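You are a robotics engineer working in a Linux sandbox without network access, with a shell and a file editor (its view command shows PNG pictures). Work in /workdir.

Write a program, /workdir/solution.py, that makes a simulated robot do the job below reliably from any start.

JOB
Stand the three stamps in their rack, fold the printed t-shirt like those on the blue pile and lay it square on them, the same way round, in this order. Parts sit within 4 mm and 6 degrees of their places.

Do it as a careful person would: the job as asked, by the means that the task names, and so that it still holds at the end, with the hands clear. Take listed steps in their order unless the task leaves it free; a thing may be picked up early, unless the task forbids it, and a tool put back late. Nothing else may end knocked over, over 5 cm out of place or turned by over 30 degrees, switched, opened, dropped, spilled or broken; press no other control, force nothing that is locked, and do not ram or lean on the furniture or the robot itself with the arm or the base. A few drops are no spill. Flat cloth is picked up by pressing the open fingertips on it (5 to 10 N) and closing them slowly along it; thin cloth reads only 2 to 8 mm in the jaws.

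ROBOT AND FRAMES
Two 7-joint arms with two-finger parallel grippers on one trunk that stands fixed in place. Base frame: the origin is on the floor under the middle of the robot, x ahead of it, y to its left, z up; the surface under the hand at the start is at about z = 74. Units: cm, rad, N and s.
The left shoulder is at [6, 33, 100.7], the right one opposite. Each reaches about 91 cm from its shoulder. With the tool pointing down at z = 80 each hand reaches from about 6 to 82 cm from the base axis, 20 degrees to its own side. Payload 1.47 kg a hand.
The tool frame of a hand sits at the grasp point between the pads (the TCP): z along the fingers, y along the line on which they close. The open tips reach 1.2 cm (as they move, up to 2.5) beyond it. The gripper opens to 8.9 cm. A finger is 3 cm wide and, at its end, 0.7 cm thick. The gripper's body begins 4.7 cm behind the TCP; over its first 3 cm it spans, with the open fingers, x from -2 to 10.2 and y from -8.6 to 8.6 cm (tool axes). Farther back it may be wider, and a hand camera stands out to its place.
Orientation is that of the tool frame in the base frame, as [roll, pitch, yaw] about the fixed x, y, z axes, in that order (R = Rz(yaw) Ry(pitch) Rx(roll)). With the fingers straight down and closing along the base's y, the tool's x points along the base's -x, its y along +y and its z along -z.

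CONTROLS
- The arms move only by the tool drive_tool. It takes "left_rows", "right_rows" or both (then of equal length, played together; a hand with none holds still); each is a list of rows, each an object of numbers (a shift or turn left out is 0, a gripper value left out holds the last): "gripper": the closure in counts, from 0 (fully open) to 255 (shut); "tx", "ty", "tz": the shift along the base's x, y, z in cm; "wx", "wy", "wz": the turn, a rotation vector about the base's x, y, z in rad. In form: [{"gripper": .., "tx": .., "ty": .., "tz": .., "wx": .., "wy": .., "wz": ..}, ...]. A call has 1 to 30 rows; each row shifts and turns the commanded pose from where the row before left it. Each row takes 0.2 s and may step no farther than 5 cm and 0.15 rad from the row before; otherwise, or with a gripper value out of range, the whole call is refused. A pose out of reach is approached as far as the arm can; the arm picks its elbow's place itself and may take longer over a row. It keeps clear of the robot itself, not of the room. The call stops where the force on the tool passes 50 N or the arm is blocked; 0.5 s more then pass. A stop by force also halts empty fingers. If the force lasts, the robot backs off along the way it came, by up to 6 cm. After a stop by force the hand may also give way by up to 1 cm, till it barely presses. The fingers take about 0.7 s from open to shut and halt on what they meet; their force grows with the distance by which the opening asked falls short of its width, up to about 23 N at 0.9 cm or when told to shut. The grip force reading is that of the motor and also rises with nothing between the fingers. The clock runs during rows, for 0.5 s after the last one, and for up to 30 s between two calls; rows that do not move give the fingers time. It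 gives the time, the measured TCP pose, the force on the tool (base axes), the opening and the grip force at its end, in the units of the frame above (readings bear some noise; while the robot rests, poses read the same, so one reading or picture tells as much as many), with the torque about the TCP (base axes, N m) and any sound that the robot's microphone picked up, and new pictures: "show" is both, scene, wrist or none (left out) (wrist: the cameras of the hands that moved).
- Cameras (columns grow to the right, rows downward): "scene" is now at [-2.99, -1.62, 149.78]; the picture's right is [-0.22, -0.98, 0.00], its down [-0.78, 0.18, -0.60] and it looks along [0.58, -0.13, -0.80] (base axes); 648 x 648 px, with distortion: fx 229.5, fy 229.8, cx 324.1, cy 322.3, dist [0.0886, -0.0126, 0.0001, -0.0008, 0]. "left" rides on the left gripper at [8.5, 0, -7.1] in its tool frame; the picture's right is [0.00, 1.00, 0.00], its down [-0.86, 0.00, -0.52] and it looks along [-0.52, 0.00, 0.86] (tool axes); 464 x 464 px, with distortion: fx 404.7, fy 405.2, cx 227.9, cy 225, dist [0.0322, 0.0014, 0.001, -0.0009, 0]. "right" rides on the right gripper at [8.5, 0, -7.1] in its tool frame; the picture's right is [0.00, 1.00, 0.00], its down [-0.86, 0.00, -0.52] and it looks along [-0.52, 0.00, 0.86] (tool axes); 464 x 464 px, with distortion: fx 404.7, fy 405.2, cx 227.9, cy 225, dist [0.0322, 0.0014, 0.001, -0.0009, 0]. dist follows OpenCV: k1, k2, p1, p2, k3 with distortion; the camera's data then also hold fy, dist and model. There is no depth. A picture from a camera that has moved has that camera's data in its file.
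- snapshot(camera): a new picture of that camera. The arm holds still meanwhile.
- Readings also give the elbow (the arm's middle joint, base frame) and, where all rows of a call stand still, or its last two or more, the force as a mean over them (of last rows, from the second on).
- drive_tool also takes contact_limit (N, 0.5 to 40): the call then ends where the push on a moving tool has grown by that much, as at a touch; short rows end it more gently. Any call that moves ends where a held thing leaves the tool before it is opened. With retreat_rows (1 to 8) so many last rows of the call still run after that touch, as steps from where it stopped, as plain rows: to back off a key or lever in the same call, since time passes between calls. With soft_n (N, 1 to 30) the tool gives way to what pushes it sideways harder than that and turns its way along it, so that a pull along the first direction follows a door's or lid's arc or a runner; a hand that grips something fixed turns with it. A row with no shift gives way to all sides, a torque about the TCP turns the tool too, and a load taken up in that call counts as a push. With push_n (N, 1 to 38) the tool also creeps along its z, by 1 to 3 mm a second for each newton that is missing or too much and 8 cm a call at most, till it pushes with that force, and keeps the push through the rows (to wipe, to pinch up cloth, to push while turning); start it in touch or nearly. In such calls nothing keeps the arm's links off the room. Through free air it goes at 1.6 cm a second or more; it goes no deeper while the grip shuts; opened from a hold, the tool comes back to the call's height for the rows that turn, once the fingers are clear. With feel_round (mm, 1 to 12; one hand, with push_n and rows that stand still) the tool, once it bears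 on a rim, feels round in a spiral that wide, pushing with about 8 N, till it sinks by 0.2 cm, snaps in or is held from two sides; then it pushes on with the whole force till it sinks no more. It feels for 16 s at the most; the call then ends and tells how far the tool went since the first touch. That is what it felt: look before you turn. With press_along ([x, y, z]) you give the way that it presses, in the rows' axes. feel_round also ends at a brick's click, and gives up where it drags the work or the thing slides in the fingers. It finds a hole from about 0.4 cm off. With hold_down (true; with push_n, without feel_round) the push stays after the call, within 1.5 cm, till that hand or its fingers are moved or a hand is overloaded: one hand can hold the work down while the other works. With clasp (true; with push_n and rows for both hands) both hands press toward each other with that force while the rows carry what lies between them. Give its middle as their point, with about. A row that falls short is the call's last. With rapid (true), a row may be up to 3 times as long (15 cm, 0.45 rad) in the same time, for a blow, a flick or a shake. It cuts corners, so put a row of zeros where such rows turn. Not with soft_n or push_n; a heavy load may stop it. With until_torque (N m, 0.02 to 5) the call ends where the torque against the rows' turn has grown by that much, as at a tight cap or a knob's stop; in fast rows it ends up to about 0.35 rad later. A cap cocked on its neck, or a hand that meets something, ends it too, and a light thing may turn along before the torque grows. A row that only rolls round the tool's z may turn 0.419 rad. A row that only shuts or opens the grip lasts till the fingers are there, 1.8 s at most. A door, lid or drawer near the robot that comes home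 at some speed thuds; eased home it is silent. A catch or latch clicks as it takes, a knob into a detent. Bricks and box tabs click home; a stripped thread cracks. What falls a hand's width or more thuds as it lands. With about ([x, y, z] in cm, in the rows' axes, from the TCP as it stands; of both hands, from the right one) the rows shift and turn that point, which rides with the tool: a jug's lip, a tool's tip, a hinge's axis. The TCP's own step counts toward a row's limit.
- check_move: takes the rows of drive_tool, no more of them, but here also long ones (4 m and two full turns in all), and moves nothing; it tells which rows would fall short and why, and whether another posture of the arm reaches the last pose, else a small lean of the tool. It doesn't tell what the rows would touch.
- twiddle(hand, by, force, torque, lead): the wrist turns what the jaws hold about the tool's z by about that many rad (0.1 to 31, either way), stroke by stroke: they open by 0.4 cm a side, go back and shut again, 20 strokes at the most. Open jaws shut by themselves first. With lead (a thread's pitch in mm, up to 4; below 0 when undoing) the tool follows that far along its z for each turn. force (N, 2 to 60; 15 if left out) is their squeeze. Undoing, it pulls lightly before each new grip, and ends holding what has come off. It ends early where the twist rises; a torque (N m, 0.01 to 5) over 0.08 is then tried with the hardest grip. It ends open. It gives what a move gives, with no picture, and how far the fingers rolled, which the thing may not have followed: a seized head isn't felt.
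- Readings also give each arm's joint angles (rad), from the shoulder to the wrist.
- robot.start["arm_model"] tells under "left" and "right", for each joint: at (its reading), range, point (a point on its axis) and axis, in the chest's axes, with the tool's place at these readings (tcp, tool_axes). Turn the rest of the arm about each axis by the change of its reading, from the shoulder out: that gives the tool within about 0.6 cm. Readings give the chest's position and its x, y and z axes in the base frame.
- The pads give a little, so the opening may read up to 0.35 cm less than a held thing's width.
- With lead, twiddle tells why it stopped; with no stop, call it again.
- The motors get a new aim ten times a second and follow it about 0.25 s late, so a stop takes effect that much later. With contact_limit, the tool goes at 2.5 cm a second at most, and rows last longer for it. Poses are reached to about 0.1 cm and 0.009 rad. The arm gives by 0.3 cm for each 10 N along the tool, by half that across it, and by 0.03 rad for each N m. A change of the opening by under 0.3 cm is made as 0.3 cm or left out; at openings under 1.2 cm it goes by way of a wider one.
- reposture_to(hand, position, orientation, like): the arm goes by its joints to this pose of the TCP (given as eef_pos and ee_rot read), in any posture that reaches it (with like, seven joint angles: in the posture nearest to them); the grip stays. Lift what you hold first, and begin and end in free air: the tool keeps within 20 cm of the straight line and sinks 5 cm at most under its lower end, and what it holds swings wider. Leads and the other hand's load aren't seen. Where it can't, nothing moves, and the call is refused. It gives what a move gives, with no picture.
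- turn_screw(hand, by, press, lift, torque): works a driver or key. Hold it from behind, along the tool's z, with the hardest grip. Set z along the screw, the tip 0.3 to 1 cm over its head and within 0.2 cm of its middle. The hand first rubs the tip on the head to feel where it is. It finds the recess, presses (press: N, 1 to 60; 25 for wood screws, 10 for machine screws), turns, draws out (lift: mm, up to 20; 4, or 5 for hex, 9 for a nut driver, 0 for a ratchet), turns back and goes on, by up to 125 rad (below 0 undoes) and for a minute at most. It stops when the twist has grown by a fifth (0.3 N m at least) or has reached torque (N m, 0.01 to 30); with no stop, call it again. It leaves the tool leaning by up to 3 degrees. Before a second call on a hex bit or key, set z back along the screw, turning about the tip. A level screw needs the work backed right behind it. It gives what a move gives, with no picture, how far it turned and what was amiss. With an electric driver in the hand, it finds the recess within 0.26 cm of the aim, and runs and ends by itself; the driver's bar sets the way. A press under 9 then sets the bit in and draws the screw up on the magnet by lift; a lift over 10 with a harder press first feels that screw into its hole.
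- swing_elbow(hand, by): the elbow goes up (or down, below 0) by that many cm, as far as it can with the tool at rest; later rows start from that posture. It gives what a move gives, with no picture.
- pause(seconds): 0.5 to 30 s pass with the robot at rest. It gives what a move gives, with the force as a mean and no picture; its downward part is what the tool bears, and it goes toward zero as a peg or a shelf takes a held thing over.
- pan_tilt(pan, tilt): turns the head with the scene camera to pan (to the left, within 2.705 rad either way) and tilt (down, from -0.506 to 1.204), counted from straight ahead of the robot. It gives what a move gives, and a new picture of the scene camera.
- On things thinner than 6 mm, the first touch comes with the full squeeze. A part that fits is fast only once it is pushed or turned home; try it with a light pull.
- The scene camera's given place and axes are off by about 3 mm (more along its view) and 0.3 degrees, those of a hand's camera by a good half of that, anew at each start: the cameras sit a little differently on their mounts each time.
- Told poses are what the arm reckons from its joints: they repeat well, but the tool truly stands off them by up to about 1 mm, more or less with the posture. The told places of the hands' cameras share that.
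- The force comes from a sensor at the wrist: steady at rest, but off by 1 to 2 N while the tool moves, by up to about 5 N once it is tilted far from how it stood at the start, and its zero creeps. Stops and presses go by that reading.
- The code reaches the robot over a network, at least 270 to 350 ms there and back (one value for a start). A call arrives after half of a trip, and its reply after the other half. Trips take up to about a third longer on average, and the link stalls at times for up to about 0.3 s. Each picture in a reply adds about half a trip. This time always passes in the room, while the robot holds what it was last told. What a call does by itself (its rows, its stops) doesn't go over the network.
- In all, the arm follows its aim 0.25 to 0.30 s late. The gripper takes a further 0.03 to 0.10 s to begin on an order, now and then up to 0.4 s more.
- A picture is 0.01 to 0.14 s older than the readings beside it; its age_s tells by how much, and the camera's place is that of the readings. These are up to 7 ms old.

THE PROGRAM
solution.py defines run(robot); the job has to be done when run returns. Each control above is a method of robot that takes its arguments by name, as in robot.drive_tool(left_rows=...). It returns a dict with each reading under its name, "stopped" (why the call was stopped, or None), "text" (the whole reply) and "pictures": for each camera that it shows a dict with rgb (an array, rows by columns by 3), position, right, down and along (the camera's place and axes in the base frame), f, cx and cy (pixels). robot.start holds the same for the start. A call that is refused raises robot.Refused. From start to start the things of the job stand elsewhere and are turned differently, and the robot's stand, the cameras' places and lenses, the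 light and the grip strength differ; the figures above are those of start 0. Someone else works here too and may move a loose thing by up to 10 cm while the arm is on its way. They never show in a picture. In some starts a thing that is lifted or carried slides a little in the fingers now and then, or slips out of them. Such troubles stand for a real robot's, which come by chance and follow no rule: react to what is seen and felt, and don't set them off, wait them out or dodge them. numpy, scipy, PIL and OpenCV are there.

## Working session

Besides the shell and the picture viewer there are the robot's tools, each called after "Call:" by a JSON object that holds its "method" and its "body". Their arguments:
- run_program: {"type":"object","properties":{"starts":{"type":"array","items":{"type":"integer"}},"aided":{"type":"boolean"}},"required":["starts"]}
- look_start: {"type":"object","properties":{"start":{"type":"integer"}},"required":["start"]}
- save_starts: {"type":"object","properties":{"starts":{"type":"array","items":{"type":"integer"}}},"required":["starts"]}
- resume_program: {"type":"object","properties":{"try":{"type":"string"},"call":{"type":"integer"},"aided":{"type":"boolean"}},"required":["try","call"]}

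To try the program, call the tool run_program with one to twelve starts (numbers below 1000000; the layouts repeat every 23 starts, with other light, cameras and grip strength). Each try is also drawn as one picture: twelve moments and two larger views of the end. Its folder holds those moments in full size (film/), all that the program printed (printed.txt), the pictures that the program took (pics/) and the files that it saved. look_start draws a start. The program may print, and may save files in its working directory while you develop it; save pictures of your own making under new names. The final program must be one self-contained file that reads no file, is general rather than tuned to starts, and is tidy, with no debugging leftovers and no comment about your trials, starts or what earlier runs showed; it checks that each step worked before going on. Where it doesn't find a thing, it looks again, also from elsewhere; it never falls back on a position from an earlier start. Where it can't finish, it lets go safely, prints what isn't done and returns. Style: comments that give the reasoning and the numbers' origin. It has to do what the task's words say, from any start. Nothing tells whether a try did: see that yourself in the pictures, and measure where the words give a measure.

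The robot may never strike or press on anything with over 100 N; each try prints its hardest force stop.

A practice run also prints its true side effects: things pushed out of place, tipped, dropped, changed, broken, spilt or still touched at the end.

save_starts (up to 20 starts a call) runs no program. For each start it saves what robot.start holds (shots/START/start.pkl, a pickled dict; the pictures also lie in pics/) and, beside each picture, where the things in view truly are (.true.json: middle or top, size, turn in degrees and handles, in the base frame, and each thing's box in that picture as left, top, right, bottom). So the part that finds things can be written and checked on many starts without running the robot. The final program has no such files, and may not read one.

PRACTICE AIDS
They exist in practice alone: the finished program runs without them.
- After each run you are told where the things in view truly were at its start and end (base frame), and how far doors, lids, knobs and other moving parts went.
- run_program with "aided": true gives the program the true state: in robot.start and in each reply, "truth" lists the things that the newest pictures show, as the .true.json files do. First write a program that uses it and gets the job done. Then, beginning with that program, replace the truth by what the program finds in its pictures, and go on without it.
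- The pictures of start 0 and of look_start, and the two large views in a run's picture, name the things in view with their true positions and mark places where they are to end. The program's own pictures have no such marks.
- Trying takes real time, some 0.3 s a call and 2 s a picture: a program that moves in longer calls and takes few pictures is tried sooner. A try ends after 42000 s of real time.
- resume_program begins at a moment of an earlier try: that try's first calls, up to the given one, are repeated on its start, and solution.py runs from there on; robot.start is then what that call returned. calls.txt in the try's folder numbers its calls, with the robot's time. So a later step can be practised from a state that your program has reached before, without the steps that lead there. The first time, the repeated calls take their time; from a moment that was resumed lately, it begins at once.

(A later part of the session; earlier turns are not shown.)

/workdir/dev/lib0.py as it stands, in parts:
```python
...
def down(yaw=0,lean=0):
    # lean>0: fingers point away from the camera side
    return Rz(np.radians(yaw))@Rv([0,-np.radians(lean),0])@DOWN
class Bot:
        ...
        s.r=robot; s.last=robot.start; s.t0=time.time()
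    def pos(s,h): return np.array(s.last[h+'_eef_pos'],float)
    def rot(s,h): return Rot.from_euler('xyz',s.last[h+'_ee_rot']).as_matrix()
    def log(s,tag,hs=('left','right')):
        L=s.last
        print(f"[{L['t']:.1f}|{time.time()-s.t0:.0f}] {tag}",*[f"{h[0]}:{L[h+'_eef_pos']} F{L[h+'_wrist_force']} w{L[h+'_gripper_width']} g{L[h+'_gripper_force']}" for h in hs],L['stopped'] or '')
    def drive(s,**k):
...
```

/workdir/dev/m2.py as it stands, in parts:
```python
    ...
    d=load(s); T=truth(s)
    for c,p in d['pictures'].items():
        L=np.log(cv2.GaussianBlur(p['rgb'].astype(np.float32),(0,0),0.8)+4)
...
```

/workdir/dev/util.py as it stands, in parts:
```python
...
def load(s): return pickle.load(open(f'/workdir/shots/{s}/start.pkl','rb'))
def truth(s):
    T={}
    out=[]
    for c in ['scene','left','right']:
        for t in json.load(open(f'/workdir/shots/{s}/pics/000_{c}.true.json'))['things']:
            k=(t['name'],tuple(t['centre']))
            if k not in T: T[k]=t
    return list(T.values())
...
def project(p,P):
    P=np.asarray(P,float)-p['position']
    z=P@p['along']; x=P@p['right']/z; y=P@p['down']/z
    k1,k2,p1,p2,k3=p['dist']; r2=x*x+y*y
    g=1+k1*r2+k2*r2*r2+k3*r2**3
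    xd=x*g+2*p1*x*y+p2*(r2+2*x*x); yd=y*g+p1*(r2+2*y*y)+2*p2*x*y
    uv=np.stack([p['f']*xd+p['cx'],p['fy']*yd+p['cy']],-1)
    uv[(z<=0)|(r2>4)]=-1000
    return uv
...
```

```bash
cd /workdir/dev; cat > p1_base.py <<'E'
"""Stand three stamps in their rack, then fold the t-shirt and lay it on its pile.

Lengths are in cm, angles in degrees and forces in N, all in the robot's base frame.
"""
from collections import namedtuple
from itertools import product

import cv2
import numpy as np
from scipy import ndimage
from scipy.optimize import minimize
from scipy.spatial.transform import Rotation

# ------------------------------------------------------------------------------ robot

HANDS = ("left", "right")
TABLE = 74.0
SHOULDER = {"left": np.array([6, 33, 100.7]), "right": np.array([6, -33, 100.7])}
MIRROR = {"left": -1, "right": 1}  # the arms' joints count in mirrored senses
FULL_OPENING = 8.9
CAMERA_ON_TOOL = np.array([8.5, 0, -7.1])
CAMERA_SLANT = 31.0  # between a hand camera's view and the fingers

# From the arm model: the wrist's middle lies 24.7 cm behind the TCP and 7.6 cm off the
# tool's axis, and upper arm and forearm add up to 64.9 cm, of which 2 are kept in hand.
WRIST_BEHIND, WRIST_ASIDE, MAX_STRETCH = 24.7, 7.6, 62.9

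# High and to the side, where a hand hides nothing on the table from the head camera.
PARKED = {"left": ((36, 36, 116), 90), "right": ((36, -48, 116), -90)}


class Trouble(Exception):
    """A step failed and could not be put right."""


# One corner of a hand's path. The hand gets there in rows of at most `step` cm, while its
# fingers go to `opening` (None: they stay).
Waypoint = namedtuple("Waypoint", "pos rot opening step", defaults=(None, 4.5))


def spin(vector):
    """The rotation matrix of a rotation vector."""
    return Rotation.from_rotvec(vector, degrees=True).as_matrix()


def wrap(angle, period=360):
    """The angle of least size that equals `angle` up to whole periods."""
    return (angle + period / 2) % period - period / 2


def bearing(vector):
    return np.degrees(np.arctan2(vector[1], vector[0]))


def tool(yaw, lean=0.0):
    """Fingers down, the camera looking towards `yaw`; `lean` swings the tips that way."""
    return spin([0, 0, yaw]) @ spin([0, -lean, 0]) @ np.diag([-1.0, 1.0, -1.0])


def tip_length(opening):
    """How far the tips reach beyond the TCP (the fingers swing on links as they shut)."""
    return np.interp(opening, [0, 4.4, 7.0, FULL_OPENING], [2.4, 2.35, 1.75, 1.2])


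def tips_at(point, rot, opening=0.0, step=4.5):
    """The waypoint that brings the middle between the fingertips to `point`."""
    return Waypoint(np.asarray(point) - tip_length(opening) * rot[:, 2], rot, opening, step)


def raised(way, height, step=4.5):
    return way._replace(pos=way.pos + np.array([0, 0, height]), step=step)


def stretch(hand, way):
    """The least distance from shoulder to wrist that a pose needs."""
    arm = way.pos - WRIST_BEHIND * way.rot[:, 2] - SHOULDER[hand]
    along = arm @ way.rot[:, 2]
    return np.hypot(along, np.linalg.norm(arm - along * way.rot[:, 2]) - WRIST_ASIDE)


def wrist_roll(hand, way):
    """The last joint's angle with the elbow up. It ends at 175 either way, which is where
    the hand camera faces the shoulder."""
    yaw = bearing(way.rot[:, 1]) - 90
    return wrap(MIRROR[hand] * (bearing(way.pos - SHOULDER[hand]) - yaw) - 180)


class Place(namedtuple("Place", "x y z yaw")):
    """Where a thing stands: the origin of its own axes and its turn about the vertical."""

    @property
    def pos(self):
        return np.array(self[:3], float)

    def to_base(self, points):
        return np.asarray(points, float) @ spin([0, 0, self.yaw]).T + self.pos

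    def to_own(self, points):
        return (np.asarray(points, float) - self.pos) @ spin([0, 0, self.yaw])

    def shifted(self, by):
        return Place(*(self.pos + by), self.yaw)


class Arms:
    """Moves the hands through waypoints and keeps the latest readings."""

    def __init__(self, robot):
        self.robot = robot
        self.reading = robot.start
        self.table_colour = {name: Picture(data).table_colour()
                             for name, data in robot.start["pictures"].items()}

    def pose(self, hand):
        rot = Rotation.from_euler("xyz", self.reading[hand + "_ee_rot"]).as_matrix()
        return Waypoint(np.array(self.reading[hand + "_eef_pos"]), rot)

    def opening(self, hand):
        return self.reading[hand + "_gripper_width"]

    def picture(self, camera):
        """The picture that came with the last move if it is unused, else a new one."""
        data = self.reading.get("pictures", {}).pop(camera, None)
        if data is None:
            data = self.robot.snapshot(camera=camera)["pictures"][camera]
        picture = Picture(data, self.table_colour[camera])
        if camera in HANDS:
            picture.hide_fingers(self.pose(camera), self.opening(camera))
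        return picture

    def rows(self, paths, split=True):
        """Rows that take each hand from where it is through its path, all in step."""
        rows = {hand + "_rows": [] for hand in paths}
        at = {hand: self.pose(hand) for hand in paths}
        for ways in zip(*paths.values()):
            legs, count = {}, 1
            for hand, way in zip(paths, ways):
                shift = way.pos - at[hand].pos
                turn = Rotation.from_matrix(way.rot @ at[hand].rot.T).as_rotvec()
                legs[hand], at[hand] = np.r_[shift, turn], way
                if split:  # a row may turn by 0.15 rad at most
                    need = max(np.linalg.norm(shift) / way.step, np.linalg.norm(turn) / 0.14)
                    count = max(count, int(np.ceil(need)))
            for hand, way in zip(paths, ways):
                row = dict(zip(("tx", "ty", "tz", "wx", "wy", "wz"),
                               (legs[hand] / count).tolist()))
                if way.opening is not None:
                    row["gripper"] = int(round(255 * (1 - way.opening / FULL_OPENING)))
                rows[hand + "_rows"] += [row] * count
        return rows

    def can_follow(self, paths):
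        reply = self.robot.check_move(**self.rows(paths, split=False))
        return "would fall short" not in reply["text"]

    def follow(self, paths, show=None, **options):
        """Drive along {hand: [waypoints]}. False if something stopped the move."""
        rows = self.rows(paths)
        count = len(next(iter(rows.values())))
        for first in range(0, count, 30):
            if show and first + 30 >= count:
                options["show"] = show
            part = {name: some[first:first + 30] for name, some in rows.items()}
            self.reading = self.robot.drive_tool(**part, **options)
            if self.reading["stopped"]:
                return False
        return True

    def move(self, hand, *ways, **options):
        return self.follow({hand: ways}, **options)

    def is_at(self, hand, way, within=0.6):
        now = self.pose(hand)
        turn = Rotation.from_matrix(way.rot @ now.rot.T).magnitude()
        return np.linalg.norm(way.pos - now.pos) < within and turn < 0.05

    def set_fingers(self, hands, opening, **options):
        self.follow({hand: [self.pose(hand)._replace(opening=opening)] * 2 for hand in hands},
                    **options)

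    def swing(self, hand, way):
        """Go through free air by the joints, to the posture with the elbow up. That keeps
        the elbows off the wall and off each other, and the joints away from their ends.
        False if the pose is not reached."""
        like = [np.radians(MIRROR[hand] * bearing(way.pos - SHOULDER[hand])),
                0.3, 0.0, 1.7, 0.0, 1.2, np.radians(wrist_roll(hand, way))]
        try:
            self.reading = self.robot.reposture_to(
                hand=hand, position=[float(value) for value in way.pos],
                orientation=Rotation.from_matrix(way.rot).as_euler("xyz").tolist(),
                like=[float(angle) for angle in like])
        except self.robot.Refused:
            if not self.can_follow({hand: [way]}):
                return False
            self.move(hand, way)
        if way.opening is not None and abs(way.opening - self.opening(hand)) > 0.3:
            self.set_fingers([hand], way.opening)
        return self.is_at(hand, way)

    def rise(self, hands, height):
        """Lift the hands straight up to `height` over the table, where they are lower."""
        lacks = {hand: TABLE + height - self.pose(hand).pos[2] for hand in hands}
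        paths = {hand: [raised(self.pose(hand), lack)] for hand, lack in lacks.items() if lack > 1}
        if paths:
            self.follow(paths)

    def travel(self, hand, way):
        """A swing may sag by 5 cm, so it starts from a height where that hits nothing."""
        self.rise([hand], 16)
        if not self.swing(hand, way):
            raise Trouble(f"the {hand} hand cannot get to {np.round(way.pos)}")

    def park(self, hand):
        pos, yaw = PARKED[hand]
        way = Waypoint(np.array(pos, float), tool(yaw))
        if not self.is_at(hand, way):
            self.travel(hand, way)

    def look_down(self, hand, point, distance, yaw):
        """A hand picture of `point` from `distance` away: from straight above if the arm
        gets there, else from as little aslant towards the shoulder as it needs."""
        outward = bearing(point - SHOULDER[hand])
        for slant in range(0, 50, 5):
            tilt = spin(spin([0, 0, outward]) @ [0, -slant, 0])
            rot = tilt @ tool(yaw, -CAMERA_SLANT)
            way = Waypoint(point + distance * tilt[:, 2] - rot @ CAMERA_ON_TOOL, rot)
            if stretch(hand, way) < MAX_STRETCH - 1:
                break
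        self.travel(hand, way)
        return self.picture(hand)


# ---------------------------------------------------------------------------- pictures

def box_corners(half_x, half_y, low, high):
    return np.array(list(product((-half_x, half_x), (-half_y, half_y), (low, high))), float)


def fill_hull(image, pixels, value=1):
    """Paint the convex hull of some points, to a sixteenth of a pixel."""
    hull = cv2.convexHull(np.round(np.clip(pixels, -5000, 5000) * 16).astype(np.int32))
    cv2.fillConvexPoly(image, hull, value, shift=4)


def sample(image, pixels):
    """The image's values at (column, row) positions; 0 outside it."""
    return ndimage.map_coordinates(image, [pixels[..., 1], pixels[..., 0]], order=1)


class Picture:
    """A camera picture with its geometry.

    Colours are log ratios, taken against the bare table's in the same camera, so that
    neither shade nor colour cast matters. Against the table, wood is redder (red over green)
    by 0.2 to 0.3 and the cloth bluer (blue over red) by 0.75; the limits lie halfway.
    """

    def __init__(self, data, table_colour=(0.0, 0.0)):
        self.origin = np.array(data["position"], float)
        self.axes = np.array([data["right"], data["down"], data["along"]], float)
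        self.focal = np.array([data["f"], data.get("fy", data["f"])])
        self.centre = np.array([data["cx"], data["cy"]])
        self.distortion = data.get("dist", np.zeros(5))
        rgb = np.asarray(data["rgb"], np.float32)
        self.light = np.log(rgb.mean(axis=2) + 4)
        red, green, blue = cv2.split(np.log(cv2.GaussianBlur(rgb, (0, 0), 0.8) + 4))
        self.redness = red - green - table_colour[0]
        self.blueness = blue - red - table_colour[1]
        self.clear = np.ones(self.light.shape, np.float32)  # 0 where a finger is in the way

    def project(self, points):
        local = (np.asarray(points, float) - self.origin) @ self.axes.T
        depth = np.maximum(local[..., 2], 0.1)
        # The lens model bends back far outside the picture, so stop short of that.
        x, y = (np.clip(local[..., axis] / depth, -1.6, 1.6) for axis in (0, 1))
        k1, k2, p1, p2, k3 = self.distortion
        r2 = x * x + y * y
        gain = 1 + r2 * (k1 + r2 * (k2 + r2 * k3))
        bent = np.stack([x * gain + 2 * p1 * x * y + p2 * (r2 + 2 * x * x),
                         y * gain + 2 * p2 * x * y + p1 * (r2 + 2 * y * y)], axis=-1)
        return bent * self.focal + self.centre

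    def onto_level(self, points, z):
        """Where the lines of sight through `points` meet the level z."""
        rays = np.asarray(points, float) - self.origin
        return self.origin + rays * (z - self.origin[2]) / rays[..., 2:]

    def hide_fingers(self, pose, opening):
        """Mask each finger: 3 cm wide, 0.7 cm thick at its tip, thicker towards its links."""
        tip, inner = tip_length(opening), opening / 2 - 0.1
        sections = ((tip + 0.1, 1.4, 1.0), (tip - 1.2, 1.7, 1.6), (tip - 6.5, 2.0, 4.5))
        for side in (-1, 1):
            corners = [(x, side * y, z) for z, half, thick in sections
                       for x in (-half, half) for y in (inner, inner + thick)]
            fill_hull(self.clear, self.project(corners @ pose.rot.T + pose.pos), 0)

    def table_colour(self):
        """Most of what is bright within the arms' reach is bare table."""
        plan = Plan(self, (65, -10, TABLE), 40, 1)
        light = plan.of(self.light)
        bright = plan.seen & (light > np.percentile(light[plan.seen], 90) - 0.3)
        return [np.median(plan.of(colour)[bright]) for colour in (self.redness, self.blueness)]


class Plan:
    """A picture redrawn as seen from above: a square of the level through `middle`, reaching
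    `radius` to each side, with `scale` cells per cm. Columns run along x, rows along y."""

    def __init__(self, picture, middle, radius, scale):
        self.picture, self.scale = picture, scale
        self.corner = np.asarray(middle, float) - (radius, radius, 0)
        cells = np.arange(int(2 * radius * scale) + 1)
        self.points = self.to_base(np.stack(np.meshgrid(cells, cells), axis=-1))
        self.pixels = picture.project(self.points)
        self.seen = self.of(picture.clear) > 0.99

    def of(self, image):
        return sample(image, self.pixels)

    def to_base(self, cells):
        flat = np.asarray(cells, float) / self.scale
        return self.corner + np.concatenate([flat, np.zeros_like(flat[..., :1])], axis=-1)

    def to_cells(self, points):
        """The cells behind `points`, as the camera sees them."""
        level = self.picture.onto_level(points, self.corner[2])
        return (level - self.corner)[..., :2] * self.scale

    def wood(self):
        return self.seen & (self.of(self.picture.redness) > 0.12)

    def cloth(self):
        return self.seen & (self.of(self.picture.blueness) > 0.36)

    def silhouette(self, place, boxes):
        image = np.zeros(self.seen.shape, np.uint8)
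        for box in boxes:
            fill_hull(image, self.to_cells(place.to_base(box_corners(*box))))
        return image > 0

    def grown(self, mask, by):
        """The mask widened by `by` cm all round."""
        return ndimage.distance_transform_edt(~mask) <= by * self.scale


class Table(namedtuple("Table", "front right left")):
    """The table's edges: x of the front one, y of the two sides."""

    def holds(self, points):
        x, y = points[..., 0], points[..., 1]
        return (x > self.front) & (y > self.right) & (y < self.left)


def find_table(picture):
    plan = Plan(picture, (60, -15, TABLE), 100, 2)
    bare = (plan.seen & (np.abs(plan.of(picture.redness)) < 0.07)
            & (np.abs(plan.of(picture.blueness)) < 0.15))
    labels, _ = ndimage.label(ndimage.binary_opening(bare, iterations=2))
    ahead = labels[np.linalg.norm(plan.points[..., :2] - (60, -15), axis=-1) < 45]
    if not ahead.any():
        return None
    x, y, _ = plan.points[labels == np.bincount(ahead[ahead > 0]).argmax()].T
    # The top's front face has the same colour; seen from the head it adds about 1.3 cm.
    front = np.percentile(x[np.abs(y + 15) < 40], 0.3) + 1.3
    along_front = y[(x > front) & (x < front + 15)]
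    return Table(front, along_front.min(), along_front.max())
E
cat > p2_stamps.py <<'E'


# ----------------------------------------------------------------------- seeing stamps

# Sizes as close hand pictures show them, as boxes (half x, half y, bottom, top) in each
# thing's own axes, whose origin is the middle of its underside.
STAMP_BLOCK = (2.3, 2.0, 0.0, 1.6)
STAMP_HANDLE = (1.0, 1.4, 1.6, 4.6)
STAMP = (STAMP_BLOCK, STAMP_HANDLE)
RACK = (3.3, 9.6, 0.0, 2.0)
POCKET = (2.4, 2.1, 0.0, 1.0)  # so a stamp has 1 mm of play on each side
POCKET_FLOORS = ((0, -6.2, 1.0), (0, 0, 1.0), (0, 6.2, 1.0))
RIM = TABLE + RACK[3]


def pockets_of(rack):
    return [Place(*floor, rack.yaw) for floor in rack.to_base(POCKET_FLOORS)]


def match_outline(plan, evidence, boxes, near, within):
    """Search turns and places up to `within` from `near` for where a wooden thing's outline
    fits best. `evidence` is 1 on wood, -1 off it and 0 where that is not known. Gives the
    place and the share of the thing's area that agrees, less any wood just around it."""
    best = (None, -1.0)
    allowed = np.linalg.norm(plan.points[..., :2] - near[:2], axis=-1) <= within
    centre = np.round((near - plan.corner)[:2] * plan.scale).astype(int)
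    for yaw in range(0, 180, 5):
        inside = plan.silhouette(Place(*plan.to_base(centre)[:2], near[2], yaw), boxes)
        around = plan.grown(inside, 1.0)
        left, top, width, height = cv2.boundingRect(around.astype(np.uint8))
        window = np.s_[top:top + height, left:left + width]
        anchor = (int(centre[0] - left), int(centre[1] - top))
        agrees, spills = (cv2.filter2D(image, -1, mask[window].astype(np.float32), anchor=anchor,
                                       borderType=cv2.BORDER_CONSTANT)
                          for image, mask in ((evidence, inside),
                                              (np.maximum(evidence, 0), around & ~inside)))
        score = np.where(allowed, (agrees - spills) / inside.sum(), -1)
        cell = np.unravel_index(score.argmax(), score.shape)
        if score[cell] > best[1]:
            best = (Place(*plan.points[cell][:2], near[2], yaw), score[cell])
    return best


def wood_evidence(plan, table):
    known = plan.seen & table.holds(plan.picture.onto_level(plan.points, TABLE))
    return (known * (2.0 * plan.wood() - 1)).astype(np.float32)


def ring(half_x, half_y, z, trim):
    """Points every 1.5 mm along a level rectangle's sides, leaving out `trim` at each
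    corner, and their outward normals."""
    points, normals = [], []
    for axis, side in product((0, 1), (-1, 1)):
        out, along = ((half_x, half_y), (half_y, half_x))[axis]
        for offset in np.linspace(trim - along, along - trim, int((along - trim) / 0.075)):
            points.append((side * out, offset, z) if axis == 0 else (offset, side * out, z))
            normals.append((side, 0, 0) if axis == 0 else (0, side, 0))
    return np.array(points), np.array(normals, float)


def hidden_by(picture, points, place, box, margin):
    """Which points have the box, grown by `margin`, between them and the camera."""
    eye = place.to_own(picture.origin)
    rays = place.to_own(points) - eye
    corners = box_corners(*box)
    hits = (np.stack([corners[0] - margin, corners[-1] + margin])[:, None] - eye) / (rays + 1e-9)
    enters, leaves = hits.min(axis=0).max(axis=1), hits.max(axis=0).min(axis=1)
    return (enters < leaves) & (enters < 1)


def fit_edges(picture, place, rings, blockers, free, slack):
    """Refine a place until the thing's edges (`rings`) lie on edges in the picture.

    `blockers` are (place, box, margin) that hide edges, `free` lists which of x, y, z and yaw
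    may change, and `slack` is how far off the place may be. Gives the new place and the share
    of the edges in view that the picture bears out.
    """
    points, normals = (np.concatenate(part) for part in zip(*rings))
    shown = sample(picture.clear, picture.project(place.to_base(points))) > 0.99
    for blocker in blockers:
        shown &= ~hidden_by(picture, place.to_base(points), *blocker)
    if shown.sum() < 20:
        return place, 0.0
    points, normals = points[shown], normals[shown]
    along = (picture.project(place.to_base(points + 0.05 * np.cross((0, 0, 1), normals)))
             - picture.project(place.to_base(points)))
    along /= np.linalg.norm(along, axis=1, keepdims=True)
    # One unit of each parameter moves the edges by about 1 cm.
    units = np.diag([1, 1, 1, np.degrees(1 / np.abs(points[:, :2]).max())])[list(free)]
    pixels_per_cm = picture.focal[0] / np.linalg.norm(place.pos - picture.origin)

    def strength(change, slopes):
        pixels = picture.project(Place(*(place + change @ units)).to_base(points))
        step = np.abs(sample(slopes[0], pixels) * along[:, 1]
                      - sample(slopes[1], pixels) * along[:, 0])
        return step / (step + 0.15)  # levels off, so that no single strong edge rules

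    change = np.zeros(len(free))
    for blur in np.geomspace(max(0.7 * slack * pixels_per_cm, 1.2), 1.2, 3):
        slopes = [2.5 * blur * ndimage.gaussian_filter(picture.light, blur, order=order)
                  for order in ((0, 1), (1, 0))]
        simplex = change + np.vstack([0 * change, np.eye(len(free)) * blur / pixels_per_cm])
        change = minimize(lambda trial: -strength(trial, slopes).mean(), change,
                          method="Nelder-Mead",
                          options={"initial_simplex": simplex, "xatol": 0.003, "fatol": 1e-4}).x
    return Place(*(place + change @ units)), np.mean(strength(change, slopes) > 0.3)


def fit_stamp(picture, stamp, slack, free=(0, 1, 3)):
    # The block's edges are rounded by about 1.5 mm and the handle's by 4 mm, so their
    # outlines show a third of that inside the boxes' corners.
    rings = [ring(2.27, 1.97, 0.03, 0.25), ring(2.26, 1.96, 1.55, 0.25),
             ring(0.92, 1.32, 4.45, 0.45)]
    return fit_edges(picture, stamp, rings, [(stamp, STAMP_BLOCK, -0.1), (stamp, STAMP_HANDLE, -0.2)],
                     free, slack)


def fit_rack(picture, rack, stamps, slack, free=(0, 1, 3)):
    rings = [ring(*RACK[:2], RACK[3], 0.15)]
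    for floor in POCKET_FLOORS:
        points, normals = ring(*POCKET[:2], POCKET[3], 0.15)
        rings.append((points + floor, normals))
    blockers = [(stamp, box, 0.15) for stamp in stamps for box in STAMP]
    return fit_edges(picture, rack, rings, blockers, free, slack)


def spot_rack(picture, table, near, within):
    """The rack's rough place, or None."""
    plan = Plan(picture, (*near[:2], RIM), within + 14, 2 if within > 20 else 4)
    rack, score = match_outline(plan, wood_evidence(plan, table), [RACK],
                                np.array([*near[:2], TABLE]), within)
    return rack if score > 0.45 else None


def spot_loose_stamps(picture, table, rack):
    """Rough places of stamp-sized pieces of wood outside the rack, the clearest first."""
    plan = Plan(picture, (60, 0, RIM), 65, 3)
    wood = wood_evidence(plan, table) > 0
    wood &= ~plan.grown(plan.silhouette(rack, [RACK]), 1.0)
    for pocket in pockets_of(rack):
        wood &= ~plan.grown(plan.silhouette(pocket, STAMP), 1.0)
    # Jars stand along the wall, beyond any reach with the fingers down.
    wood &= np.min([np.linalg.norm((plan.points - shoulder)[..., :2], axis=-1)
                    for shoulder in SHOULDER.values()], axis=0) < 84
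    depth = ndimage.gaussian_filter(ndimage.distance_transform_edt(wood) / plan.scale, 1.0)
    spots = []
    while depth.max() > 1.1 and len(spots) < 5:  # a whole stamp is 2 cm deep
        spots.append(plan.points[np.unravel_index(depth.argmax(), depth.shape)])
        depth[np.linalg.norm(plan.points - spots[-1], axis=-1) < 3.8] = 0
    return spots


def spot_stamp(picture, table, rack, near):
    """The place of the upright stamp at about `near`, and how well it fits (0 to 1)."""
    plan = Plan(picture, (*near[:2], RIM), 10, 8)
    evidence = wood_evidence(plan, table) * ~plan.grown(plan.silhouette(rack, [RACK]), 0.3)
    stamp, outline = match_outline(plan, evidence, STAMP, np.array([*near[:2], TABLE]), 3.0)
    if outline < 0.4:
        return None, 0.0
    fits = [fit_stamp(picture, stamp._replace(yaw=stamp.yaw + turn), 0.25) for turn in (0, 90)]
    stamp, edges = max(fits, key=lambda fit: fit[1])
    note('spot_stamp', stamp, outline, [f[1] for f in fits])  #DEV
    return stamp, min(outline, edges)


def pocket_shades(picture, rack):
    """How much darker than the rack's top each pocket is where a stamp's block would be."""
    top = [(x, y, RACK[3]) for x in np.linspace(-2.9, 2.9, 9) for y in (-9.0, -3.1, 3.1, 9.0)]
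    patch = list(product(np.linspace(-1.7, 1.7, 9), np.linspace(-1.4, 1.4, 9), [1.3]))
    lights = [np.median(sample(picture.light, picture.project(points))) for points in
              [rack.to_base(top)] + [pocket.to_base(patch) for pocket in pockets_of(rack)]]
    return lights[0] - np.array(lights[1:])


# ---------------------------------------------------------------------- placing stamps

class StampJob:
    """Puts the stamps into the rack with the left hand, on whose side they stand."""

    HAND = "left"
    CARRY = 6.4  # a carried stamp's height: over the handles of those in the rack (5.6)

    def __init__(self, arms, table):
        self.arms, self.table = arms, table
        self.rack = None
        self.filled = []  # indices of the pockets that hold a stamp

    def run(self):
        for _ in range(9):  # three stamps, with two more goes at each
            self.inspect_rack()
            if len(self.filled) == 3:
                return
            stamp = self.find_stamp()
            if stamp is not None:
                self.transfer(stamp)
        self.inspect_rack()
        if len(self.filled) < 3:
            raise Trouble(f"only {len(self.filled)} of the stamps are in the rack")

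    def overviews(self):
        """Pictures to search in: first the head's, then the hand's from several places."""
        self.arms.park(self.HAND)
        yield self.arms.picture("scene")
        for depth, y in ((22, 20), (22, -10), (22, 45), (40, 20)):
            yield self.look_at(np.array([self.table.front + depth, y, TABLE]), 45)

    def look_at(self, point, distance, across=None):
        """`across` is the yaw of a thing whose y axis should run across the picture."""
        yaw = bearing(point - SHOULDER[self.HAND]) + 125  # keeps the wrist off its ends
        if across is not None:
            yaw += wrap(across - yaw, 180)
        return self.arms.look_down(self.HAND, point, distance, yaw)

    def rack_guesses(self):
        if self.rack is not None:
            yield self.rack
        for picture in self.overviews():
            rack = spot_rack(picture, self.table, (60, 15), 50)
            if rack is not None:
                yield rack

    def inspect_rack(self):
        """Measure the rack from close above, and see which pockets are filled."""
        for guess in self.rack_guesses():
            picture = self.look_at(guess.pos, 30, across=guess.yaw)
            rack = spot_rack(picture, self.table, guess, 3.0)
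            if rack is None:
                continue
            # The stamps' wood is darker than the rack's by about 0.5, a pocket's floor by 0.2.
            shades = pocket_shades(picture, rack._replace(yaw=guess.yaw + wrap(rack.yaw - guess.yaw, 180)))
            rack = rack._replace(yaw=guess.yaw + wrap(rack.yaw - guess.yaw, 180))
            filled = [index for index in range(3) if shades[index] > 0.36]
            rack, fit = fit_rack(picture, rack, [pockets_of(rack)[index] for index in filled], 0.4)
            note('rack', rack, fit, shades)  #DEV
            if fit > 0.6:
                self.rack, self.filled = rack, filled
                return
        raise Trouble("the rack was not found")

    def find_stamp(self):
        for overview in self.overviews():
            for spot in spot_loose_stamps(overview, self.table, self.rack):
                stamp, fit = spot_stamp(self.look_at(spot, 27), self.table, self.rack, spot)
                if fit > 0.6:
                    return stamp
        return None

    @staticmethod
    def grip_on(stamp, turn, lean):
        """The hand's pose on a stamp's handle, the lowest corner of the tips 5 mm over the
        block. The fingers shut along the stamp's y at a `turn` of 0 or 180, else along x."""
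        rot = tool(stamp.yaw + turn, lean)
        tips = 0.5 + 1.2 * abs(np.sin(np.radians(lean))) + STAMP_BLOCK[3]
        middle = stamp.pos + (0, 0, tips + 1.1 * np.cos(np.radians(lean)))
        return Waypoint(middle - (tip_length(0) - 1.1) * rot[:, 2], rot)

    def choose_grip(self, stamp, pocket):
        """The grip that reaches both stamp and pocket with the least lean and turning. A far
        place is reached by leaning, and the stamp stays upright if both leans are the same."""
        options = []
        for turn, flip, lean in product(range(0, 360, 90), (0, 180), (0, -12, 12, -22, 20, -35)):
            ends = (self.grip_on(stamp, turn, lean), self.grip_on(pocket, turn + flip, lean))
            rolls = [wrist_roll(self.HAND, way) for way in ends]
            need = max(stretch(self.HAND, raised(way, height))
                       for way in ends for height in (0, self.CARRY))
            if need < MAX_STRETCH and max(np.abs(rolls)) < 150:
                cost = 5 * abs(lean) + abs(rolls[0] - rolls[1]) + 0.3 * max(np.abs(rolls))
                options.append((cost, turn, flip, lean))
        if not options:
            raise Trouble("a stamp or its pocket is out of reach")
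        return min(options)[1:]

    def transfer(self, stamp):
        """One go at bringing a stamp to a pocket. The caller looks at what came of it."""
        # The farthest pocket first: a leaning hand then has no stamp beneath it.
        index = max((index for index in range(3) if index not in self.filled), key=lambda index:
                    np.linalg.norm(pockets_of(self.rack)[index].pos - SHOULDER[self.HAND]))
        turn, flip, lean = self.choose_grip(stamp, pockets_of(self.rack)[index])
        note('grip', index, turn, flip, lean)  #DEV
        handle = 2 * STAMP_HANDLE[1 if turn % 180 == 0 else 0]
        stamp = self.pick(stamp, turn, lean, handle)
        if stamp is not None:
            self.insert(HeldStamp(self.arms, self.HAND, stamp), index, turn + flip, lean)
        self.arms.set_fingers([self.HAND], handle + 1.4)
        self.arms.move(self.HAND, raised(self.arms.pose(self.HAND), 4, step=2))

    def pick(self, stamp, turn, lean, handle):
        """Shut the fingers on the handle. Gives the stamp's place, or None if it is not there."""
        arms, opening = self.arms, handle + 1.8
        arms.travel(self.HAND, raised(self.grip_on(stamp, turn, lean), 11))
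        for height in (5.0, 0.0):  # look on the way and on arrival: it may have been moved
            way = raised(self.grip_on(stamp, turn, lean), height, step=1.5)
            if not arms.move(self.HAND, way._replace(opening=opening), show="wrist"):
                return None
            seen, fit = fit_stamp(arms.picture(self.HAND), stamp, 0.3)
            note('pick', seen, fit)  #DEV
            if fit < 0.55 or np.linalg.norm(seen.pos - stamp.pos) > 0.7:
                return None
            stamp = seen
        arms.follow({self.HAND: [arms.pose(self.HAND)._replace(opening=width)
                                 for width in (handle + 0.6, handle - 0.2, 0, 0)]})
        note('held', arms.opening(self.HAND), handle)  #DEV
        return stamp if abs(arms.opening(self.HAND) - handle) < 0.35 else None

    def carry_to(self, goal):
        """Carry at a level by rows, turning the way round that the wrist allows."""
        start = self.arms.pose(self.HAND)
        turn = bearing(goal.rot[:, 1]) - bearing(start.rot[:, 1])
        by_wrist = MIRROR[self.HAND] * (wrist_roll(self.HAND, start) - wrist_roll(self.HAND, goal))
        turn = by_wrist + wrap(turn - by_wrist)
        lifted = raised(start, goal.pos[2] - start.pos[2], step=1.5)
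        path = [Waypoint(lifted.pos + share * (goal.pos - lifted.pos),
                         spin([0, 0, (share - 1) * turn]) @ goal.rot, step=2.5)
                for share in (1 / 3, 2 / 3, 1)]
        return self.arms.move(self.HAND, lifted, *path, path[-1], show="wrist")

    def sight(self, held, index, slack):
        """Measure rack and held stamp in one picture, where the camera's own error shifts
        both alike. Gives the stamp's and the pocket's places, or None if either is amiss."""
        picture = self.arms.picture(self.HAND)
        stamps = [held.place()] + [pockets_of(self.rack)[other] for other in self.filled]
        rack, rack_fit = fit_rack(picture, self.rack, stamps, slack)
        # The rack's apparent height tells how far off the camera is along its view.
        rack, rack_fit = fit_rack(picture, rack, stamps, 0.05, free=(0, 1, 2, 3))
        error = np.array([0, 0, rack.z - TABLE])
        stamp, stamp_fit = fit_stamp(picture, held.place().shifted(error), 0.15)
        note('sight', rack, rack_fit, 'stamp', np.subtract(stamp, held.place()), stamp_fit, 'off', (pockets_of(rack)[index].pos - stamp.pos), wrap(rack.yaw - stamp.yaw, 180))  #DEV
        if rack_fit < 0.6 or abs(error[2]) > 0.8 or stamp_fit < 0.4:
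            return None
        self.rack = rack.shifted(-error)
        return stamp.shifted(-error), pockets_of(self.rack)[index]

    def insert(self, held, index, turn, lean):
        arms = self.arms
        pocket = pockets_of(self.rack)[index]
        self.carry_to(self.grip_on(pocket._replace(z=TABLE + self.CARRY), turn, lean))
        for attempt in range(5):
            seen = self.sight(held, index, 0.4 if attempt == 0 else 0.15) if held.is_held() else None
            if seen is None:
                return False
            stamp, pocket = seen
            hover = held.pose_for(stamp, pocket._replace(z=RIM + 0.5))
            if attempt == 0:
                arms.move(self.HAND, hover._replace(step=1.2), hover, show="wrist")
                continue
            arms.move(self.HAND, hover, raised(hover, -1.9, step=0.25), contact_limit=4)
            note('down', held.place().z - pocket.z, arms.pose(self.HAND).pos - hover.pos)  #DEV
            if held.place().z < pocket.z + 0.35:
                return True
            arms.move(self.HAND, hover._replace(step=0.5), hover, show="wrist")
        return False


class HeldStamp:
    """A stamp that rides with the hand."""

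    def __init__(self, arms, hand, stamp):
        self.arms, self.hand = arms, hand
        pose = arms.pose(hand)
        self.opening = arms.opening(hand)
        # Shutting the fingers has squared the stamp to them.
        self.offset = (stamp.pos - pose.pos) @ pose.rot
        self.turn = 90 * round((stamp.yaw - bearing(pose.rot[:, 1])) / 90)

    def is_held(self):
        return abs(self.arms.opening(self.hand) - self.opening) < 0.4

    def place(self):
        pose = self.arms.pose(self.hand)
        return Place(*(pose.pos + pose.rot @ self.offset), bearing(pose.rot[:, 1]) + self.turn)

    def pose_for(self, now, goal):
        """The hand's pose that takes the stamp from `now` to `goal` (or its half turn)."""
        pose = self.arms.pose(self.hand)
        turn = spin([0, 0, wrap(goal.yaw - now.yaw, 180)])
        return Waypoint(goal.pos + turn @ (pose.pos - now.pos), turn @ pose.rot)
E
cat > harness.py <<'E'


import time as _time
_T0=_time.time()
def _fmt(a):
    if isinstance(a,str): return a
    try: return str(np.round(np.array(a,float),2).tolist())
    except Exception: return str(a)
def note(*a): print('   #',*map(_fmt,a))
class Spy:
    def __init__(s,r): s._r=r; s.start=r.start; s.Refused=r.Refused; s.n=0; s.truth=r.start.get('truth'); s.log=[]
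    def __getattr__(s,name):
        f=getattr(s._r,name)
        def g(**k):
            try: L=f(**k)
            except s.Refused as e:
                print('REFUSED',name,e,{a:_fmt(b) for a,b in k.items() if 'rows' not in a}); raise
            s.n+=1
            if L.get('truth'): s.truth=L['truth']
            hs=[h for h in HANDS if h+'_rows' in k or k.get('hand')==h]
            extra=[l for l in L['text'].split('\n') if l.split(':')[0] not in s.start and 'joints allow' not in l and not l.startswith('pictures')]
            if 't' in L and 'left_eef_pos' in L:
                print(f"@{s.n} [{L['t']:.0f}|{_time.time()-_T0:.0f}] {name[:5]}",*[f"{h[0]}:{L[h+'_eef_pos']} F{L[h+'_wrist_force']} w{L[h+'_gripper_width']} e{np.round(L[h+'_elbow']).astype(int).tolist()} j{np.round(L[h+'_joint angles'],1).tolist()}" for h in hs],*list(L.get('pictures',{})),'|'.join(extra)[:230])
                s.state={a:b for a,b in L.items() if a not in('pictures','text','truth')}
            else: print(f"@{s.n} {name}",*list(L.get('pictures',{})),'|'.join(extra)[:230])
            for c,p in L.get('pictures',{}).items():
                s.log.append((s.n,c,np.round(p['position'],2).tolist(),getattr(s,'state',None),L.get('truth')))
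                import pickle; pickle.dump(s.log,open('log.pkl','wb'))
            return L
        return g
E
cat > e4.py <<'E'
def run(robot):
    robot=Spy(robot)
    arms=Arms(robot)
    for h in HANDS: arms.park(h)
    arms.reading=robot.pan_tilt(pan=-0.15,tilt=0.93)
    table=find_table(arms.picture('scene')); note('table',table)
    try: StampJob(arms,table).run()
    except Trouble as e: print('TROUBLE',e)
    arms.park('left'); arms.picture('scene')
    print('\n'*2000)
E
cat > t1.py <<'E'
from util import *
import time
exec(open('p1_base.py').read()+open('p2_stamps.py').read()+open('harness.py').read())
for s in range(0,23,2):
    d=load(s); T=truth(s); t0=time.time()
    P={c:Picture(p,Picture(p).table_colour()) for c,p in d['pictures'].items()}
    tb=find_table(P['scene']); r=spot_rack(P['scene'],tb,(60,15),50)
    tr=[t for t in T if t['name']=='stamp rack'][0]; ts=[t for t in T if t['name']=='carved stamp']
    if r is None: print(s,'no rack'); continue
    sp=spot_loose_stamps(P['scene'],tb,r)
    note(s,tb,r.pos[:2]-tr['centre'][:2],wrap(r.yaw-tr['yaw'],180),[min(np.linalg.norm(p[:2]-t['centre'][:2]) for t in ts) for p in sp],time.time()-t0)
    if s<5:
      for p in sp:
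        st,f=spot_stamp(P['left'],tb,r,p); t=min(ts,key=lambda t:np.linalg.norm(p[:2]-t['centre'][:2]))
        if st: note('      err',st.pos[:2]-t['centre'][:2],wrap(st.yaw-t['yaw'],180))
E
python3 t1.py
```

```text
   # 0.0 [32.8, -90.0, 85.0] [0.0, 1.0] 5.0 [0.84, 0.71, 0.64, 67.19, 33.83] 0.48
   # spot_stamp [47.77, 15.97, 74.0, 112.39] 0.74 [0.85, 0.78]
   #       err [-0.03, -0.43] 0.39
   # spot_stamp [42.12, 7.09, 74.0, 233.56] 0.51 [0.92, 0.97]
   #       err [0.22, 0.19] -89.44
   # spot_stamp [48.99, 26.69, 74.0, 12.44] 0.73 [0.93, 0.7]
   #       err [0.19, -0.21] 0.44
   # 2.0 [37.8, -83.5, 85.0] [0.0, -0.3] 1.0 [0.6, 1.22, 0.73, 66.13] 0.41
   # spot_stamp [43.71, 17.45, 74.0, 141.03] 0.76 [0.95, 0.83]
   #       err [0.11, 0.15] 1.03
   # spot_stamp [63.21, 21.15, 74.0, 2.74] 0.64 [0.99, 0.87]
   #       err [0.01, 0.25] -1.26
   # spot_stamp [57.88, 36.31, 74.0, 37.73] 0.7 [0.97, 0.85]
   #       err [-0.12, 0.01] -0.27
   # 4.0 [38.3, -94.5, 85.0] [0.5, -0.1] -1.0 [0.31, 0.26, 0.81] 0.4
   # spot_stamp [55.43, -0.57, 74.0, 90.95] 0.63 [0.99, 0.81]
   #       err [-0.27, 0.03] -0.05
   # spot_stamp [44.6, 11.51, 74.0, 112.85] 0.75 [0.9, 0.84]
   #       err [-0.2, 0.01] 0.85
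   # spot_stamp [48.0, 4.25, 74.0, 7.32] 0.64 [0.91, 0.81]
   #       err [-0.2, 0.05] -0.68
   # 6.0 [37.8, -89.5, 85.0] [0.5, 0.1] 1.0 [0.33, 0.2, 0.41, 24.61, 60.68] 0.4
   # 8.0 [28.3, -90.5, 73.5] [1.4, 0.1] 1.0 [0.47, 0.27, 0.32, 30.91, 62.3] 0.41
   # 10.0 [32.3, -92.0, 85.0] [-0.4, 0.0] 2.0 [1.38, 0.87, 0.78, 24.19, 63.24] 0.41
   # 12.0 [42.8, -100.0, 66.5] [0.3, 0.5] 1.0 [0.54, 0.79, 0.45] 0.42
   # 14.0 [41.8, -99.5, 85.0] [-1.4, 0.0] -2.0 [1.9, 1.83, 1.97] 0.42
   # 16.0 [33.3, -90.0, 85.0] [0.6, 0.2] 1.0 [0.39, 0.03, 0.15, 78.98, 41.19] 0.43
18 no rack
   # 20.0 [33.8, -78.5, 62.5] [0.5, 0.5] -2.0 [0.53, 0.49, 0.21, 28.91, 60.97] 0.41
   # 22.0 [33.3, -91.0, 80.0] [0.2, -0.8] -1.0 [1.12, 0.88, 0.88, 27.53, 66.09] 0.42
```

```bash
cd /workdir/dev; python3 - <<'E'
import re
s=open('p1_base.py').read()
s=s.replace("""    bare = (plan.seen & (np.abs(plan.of(picture.redness)) < 0.07)
            & (np.abs(plan.of(picture.blueness)) < 0.15))
    labels, _ = ndimage.label(ndimage.binary_opening(bare, iterations=2))""","""    labels, _ = ndimage.label(ndimage.binary_opening(plan.bare(), iterations=2))""")
s=s.replace("""    def wood(self):""","""    def bare(self):
        \"\"\"The table's own colour; the wall is only about 0.15 bluer.\"\"\"
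        red, blue = (ndimage.median_filter(self.of(colour), 3)
                     for colour in (self.picture.redness, self.picture.blueness))
        return self.seen & (np.abs(red) < 0.05) & (np.abs(blue + 0.02) < 0.09)

    def wood(self):""")
open('p1_base.py','w').write(s)
s=open('p2_stamps.py').read()
s=s.replace("np.mean(strength(change, slopes) > 0.3)","strength(change, slopes).mean()")
s=s.replace("""    wood = wood_evidence(plan, table) > 0
""","""    light = plan.of(picture.light)
    # The shirts' print is as red as wood, but much lighter than a stamp (0.9 under the table).
    wood = (wood_evidence(plan, table) > 0) & (light < np.median(light[plan.bare()]) - 0.45)
""")
s=s.replace("if fit > 0.6:","if fit > 0.3:").replace("fit < 0.55","fit < 0.3").replace("rack_fit < 0.6","rack_fit < 0.25").replace("stamp_fit < 0.4","stamp_fit < 0.25")
open('p2_stamps.py','w').write(s)
E
sed -i 's/range(0,23,2)/range(23)/; s/if s<5/if s<1/' t1.py; python3 t1.py; cat p1_base.py p2_stamps.py harness.py e4.py > ../solution.py
```

```text
   # 0.0 [32.8, -90.0, 85.0] [0.0, 1.0] 5.0 [0.84, 0.71, 0.64] 0.52
   # spot_stamp [47.77, 15.97, 74.0, 112.39] 0.74 [0.56, 0.51]
   #       err [-0.03, -0.43] 0.39
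   # spot_stamp [42.12, 7.09, 74.0, 233.56] 0.51 [0.59, 0.67]
   #       err [0.22, 0.19] -89.44
   # spot_stamp [48.99, 26.69, 74.0, 12.44] 0.73 [0.7, 0.45]
   #       err [0.19, -0.21] 0.44
   # 1.0 [27.8, -83.0, 59.5] [0.5, -0.3] -1.0 [0.58, 0.36, 0.67] 0.5
   # 2.0 [37.8, -83.5, 73.0] [0.0, -0.3] 1.0 [0.6, 1.22, 0.73] 0.48
   # 3.0 [37.8, -83.5, 64.0] [0.5, 0.6] -3.0 [0.21, 0.52, 0.41] 0.5
   # 4.0 [38.8, -94.5, 60.0] [0.5, -0.1] -1.0 [0.31, 0.26, 0.81] 0.5
   # 5.0 [37.8, -79.5, 65.5] [-0.5, 0.2] 3.0 [0.77, 0.8, 0.5] 0.49
   # 6.0 [37.8, -89.5, 77.0] [0.5, 0.1] 1.0 [0.33, 0.53, 0.41] 0.49
   # 7.0 [32.8, -100.5, 75.0] [-0.4, 0.3] 0.0 [0.67, 1.43, 0.53] 0.49
   # 8.0 [28.3, -90.5, 60.0] [1.4, 0.1] 1.0 [0.47, 0.27, 0.32] 0.49
   # 9.0 [37.8, -91.0, 60.0] [0.0, -0.5] 0.0 [0.85, 0.67, 0.37] 0.48
   # 10.0 [32.3, -86.0, 65.0] [-0.4, 0.0] 2.0 [1.38, 0.87, 0.78] 0.47
   # 11.0 [43.3, -99.0, 85.0] [1.0, 0.5] 2.0 [0.5, 0.54, 0.67] 0.47
   # 12.0 [42.8, -99.5, 60.5] [0.3, 0.5] 1.0 [0.54, 0.79, 0.45] 0.47
   # 13.0 [33.3, -99.0, 80.5] [0.8, 0.9] 3.0 [0.61, 0.73, 0.71] 0.48
   # 14.0 [41.8, -99.5, 79.5] [-1.4, 0.0] -2.0 [1.9, 1.83, 1.97] 0.48
   # 15.0 [27.3, -80.0, 69.0] [-0.3, -0.3] -1.0 [1.08, 0.94, 1.5] 0.48
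   # 16.0 [33.3, -90.0, 85.0] [0.6, 0.2] 1.0 [0.39, 0.03, 0.15] 0.48
   # 17.0 [37.8, -81.0, 67.0] [0.1, -0.1] 0.0 [0.67, 0.92, 0.43] 0.48
18 no rack
   # 19.0 [42.3, -94.0, 72.5] [0.0, 0.3] 4.0 [1.08, 1.03, 0.72] 0.48
   # 20.0 [33.8, -73.5, 62.0] [0.5, 0.5] -2.0 [0.53, 0.49, 0.21] 0.47
   # 21.0 [33.3, -90.5, 85.0] [0.5, 0.4] 4.0 [0.4, 0.2, 0.26] 0.47
   # 22.0 [33.3, -91.0, 69.0] [0.2, -0.8] -1.0 [1.12, 0.88, 0.88] 0.47
```

```bash
cd /workdir/dev; python3 - <<'E'
s=open('p1_base.py').read()
s=s.replace("""    along_front = y[(x > front) & (x < front + 15)]
    return Table(front, along_front.min(), along_front.max())""","""    # The left edge shows against a wall of much the same colour, so go by the table's width.
    right = y[(x > front) & (x < front + 30)].min()
    return Table(front, right, right + TABLE_WIDTH)""").replace("TABLE = 74.0\n","TABLE = 74.0\nTABLE_WIDTH = 140.0\n").replace("; the wall is only about 0.15 bluer","")
open('p1_base.py','w').write(s)
s=open('p2_stamps.py').read()
s=s.replace("""        for depth, y in ((22, 20), (22, -10), (22, 45), (40, 20)):
            yield self.look_at(np.array([self.table.front + depth, y, TABLE]), 45)""","""        for back, right in ((22, 35), (22, 55), (22, 18), (40, 35)):
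            point = np.array([self.table.front + back, self.table.left - right, TABLE])
            yield self.look_at(point, 45)""")
open('p2_stamps.py','w').write(s)
E
cat p1_base.py p2_stamps.py harness.py e4.py > ../solution.py
```

```text
(no output)
```

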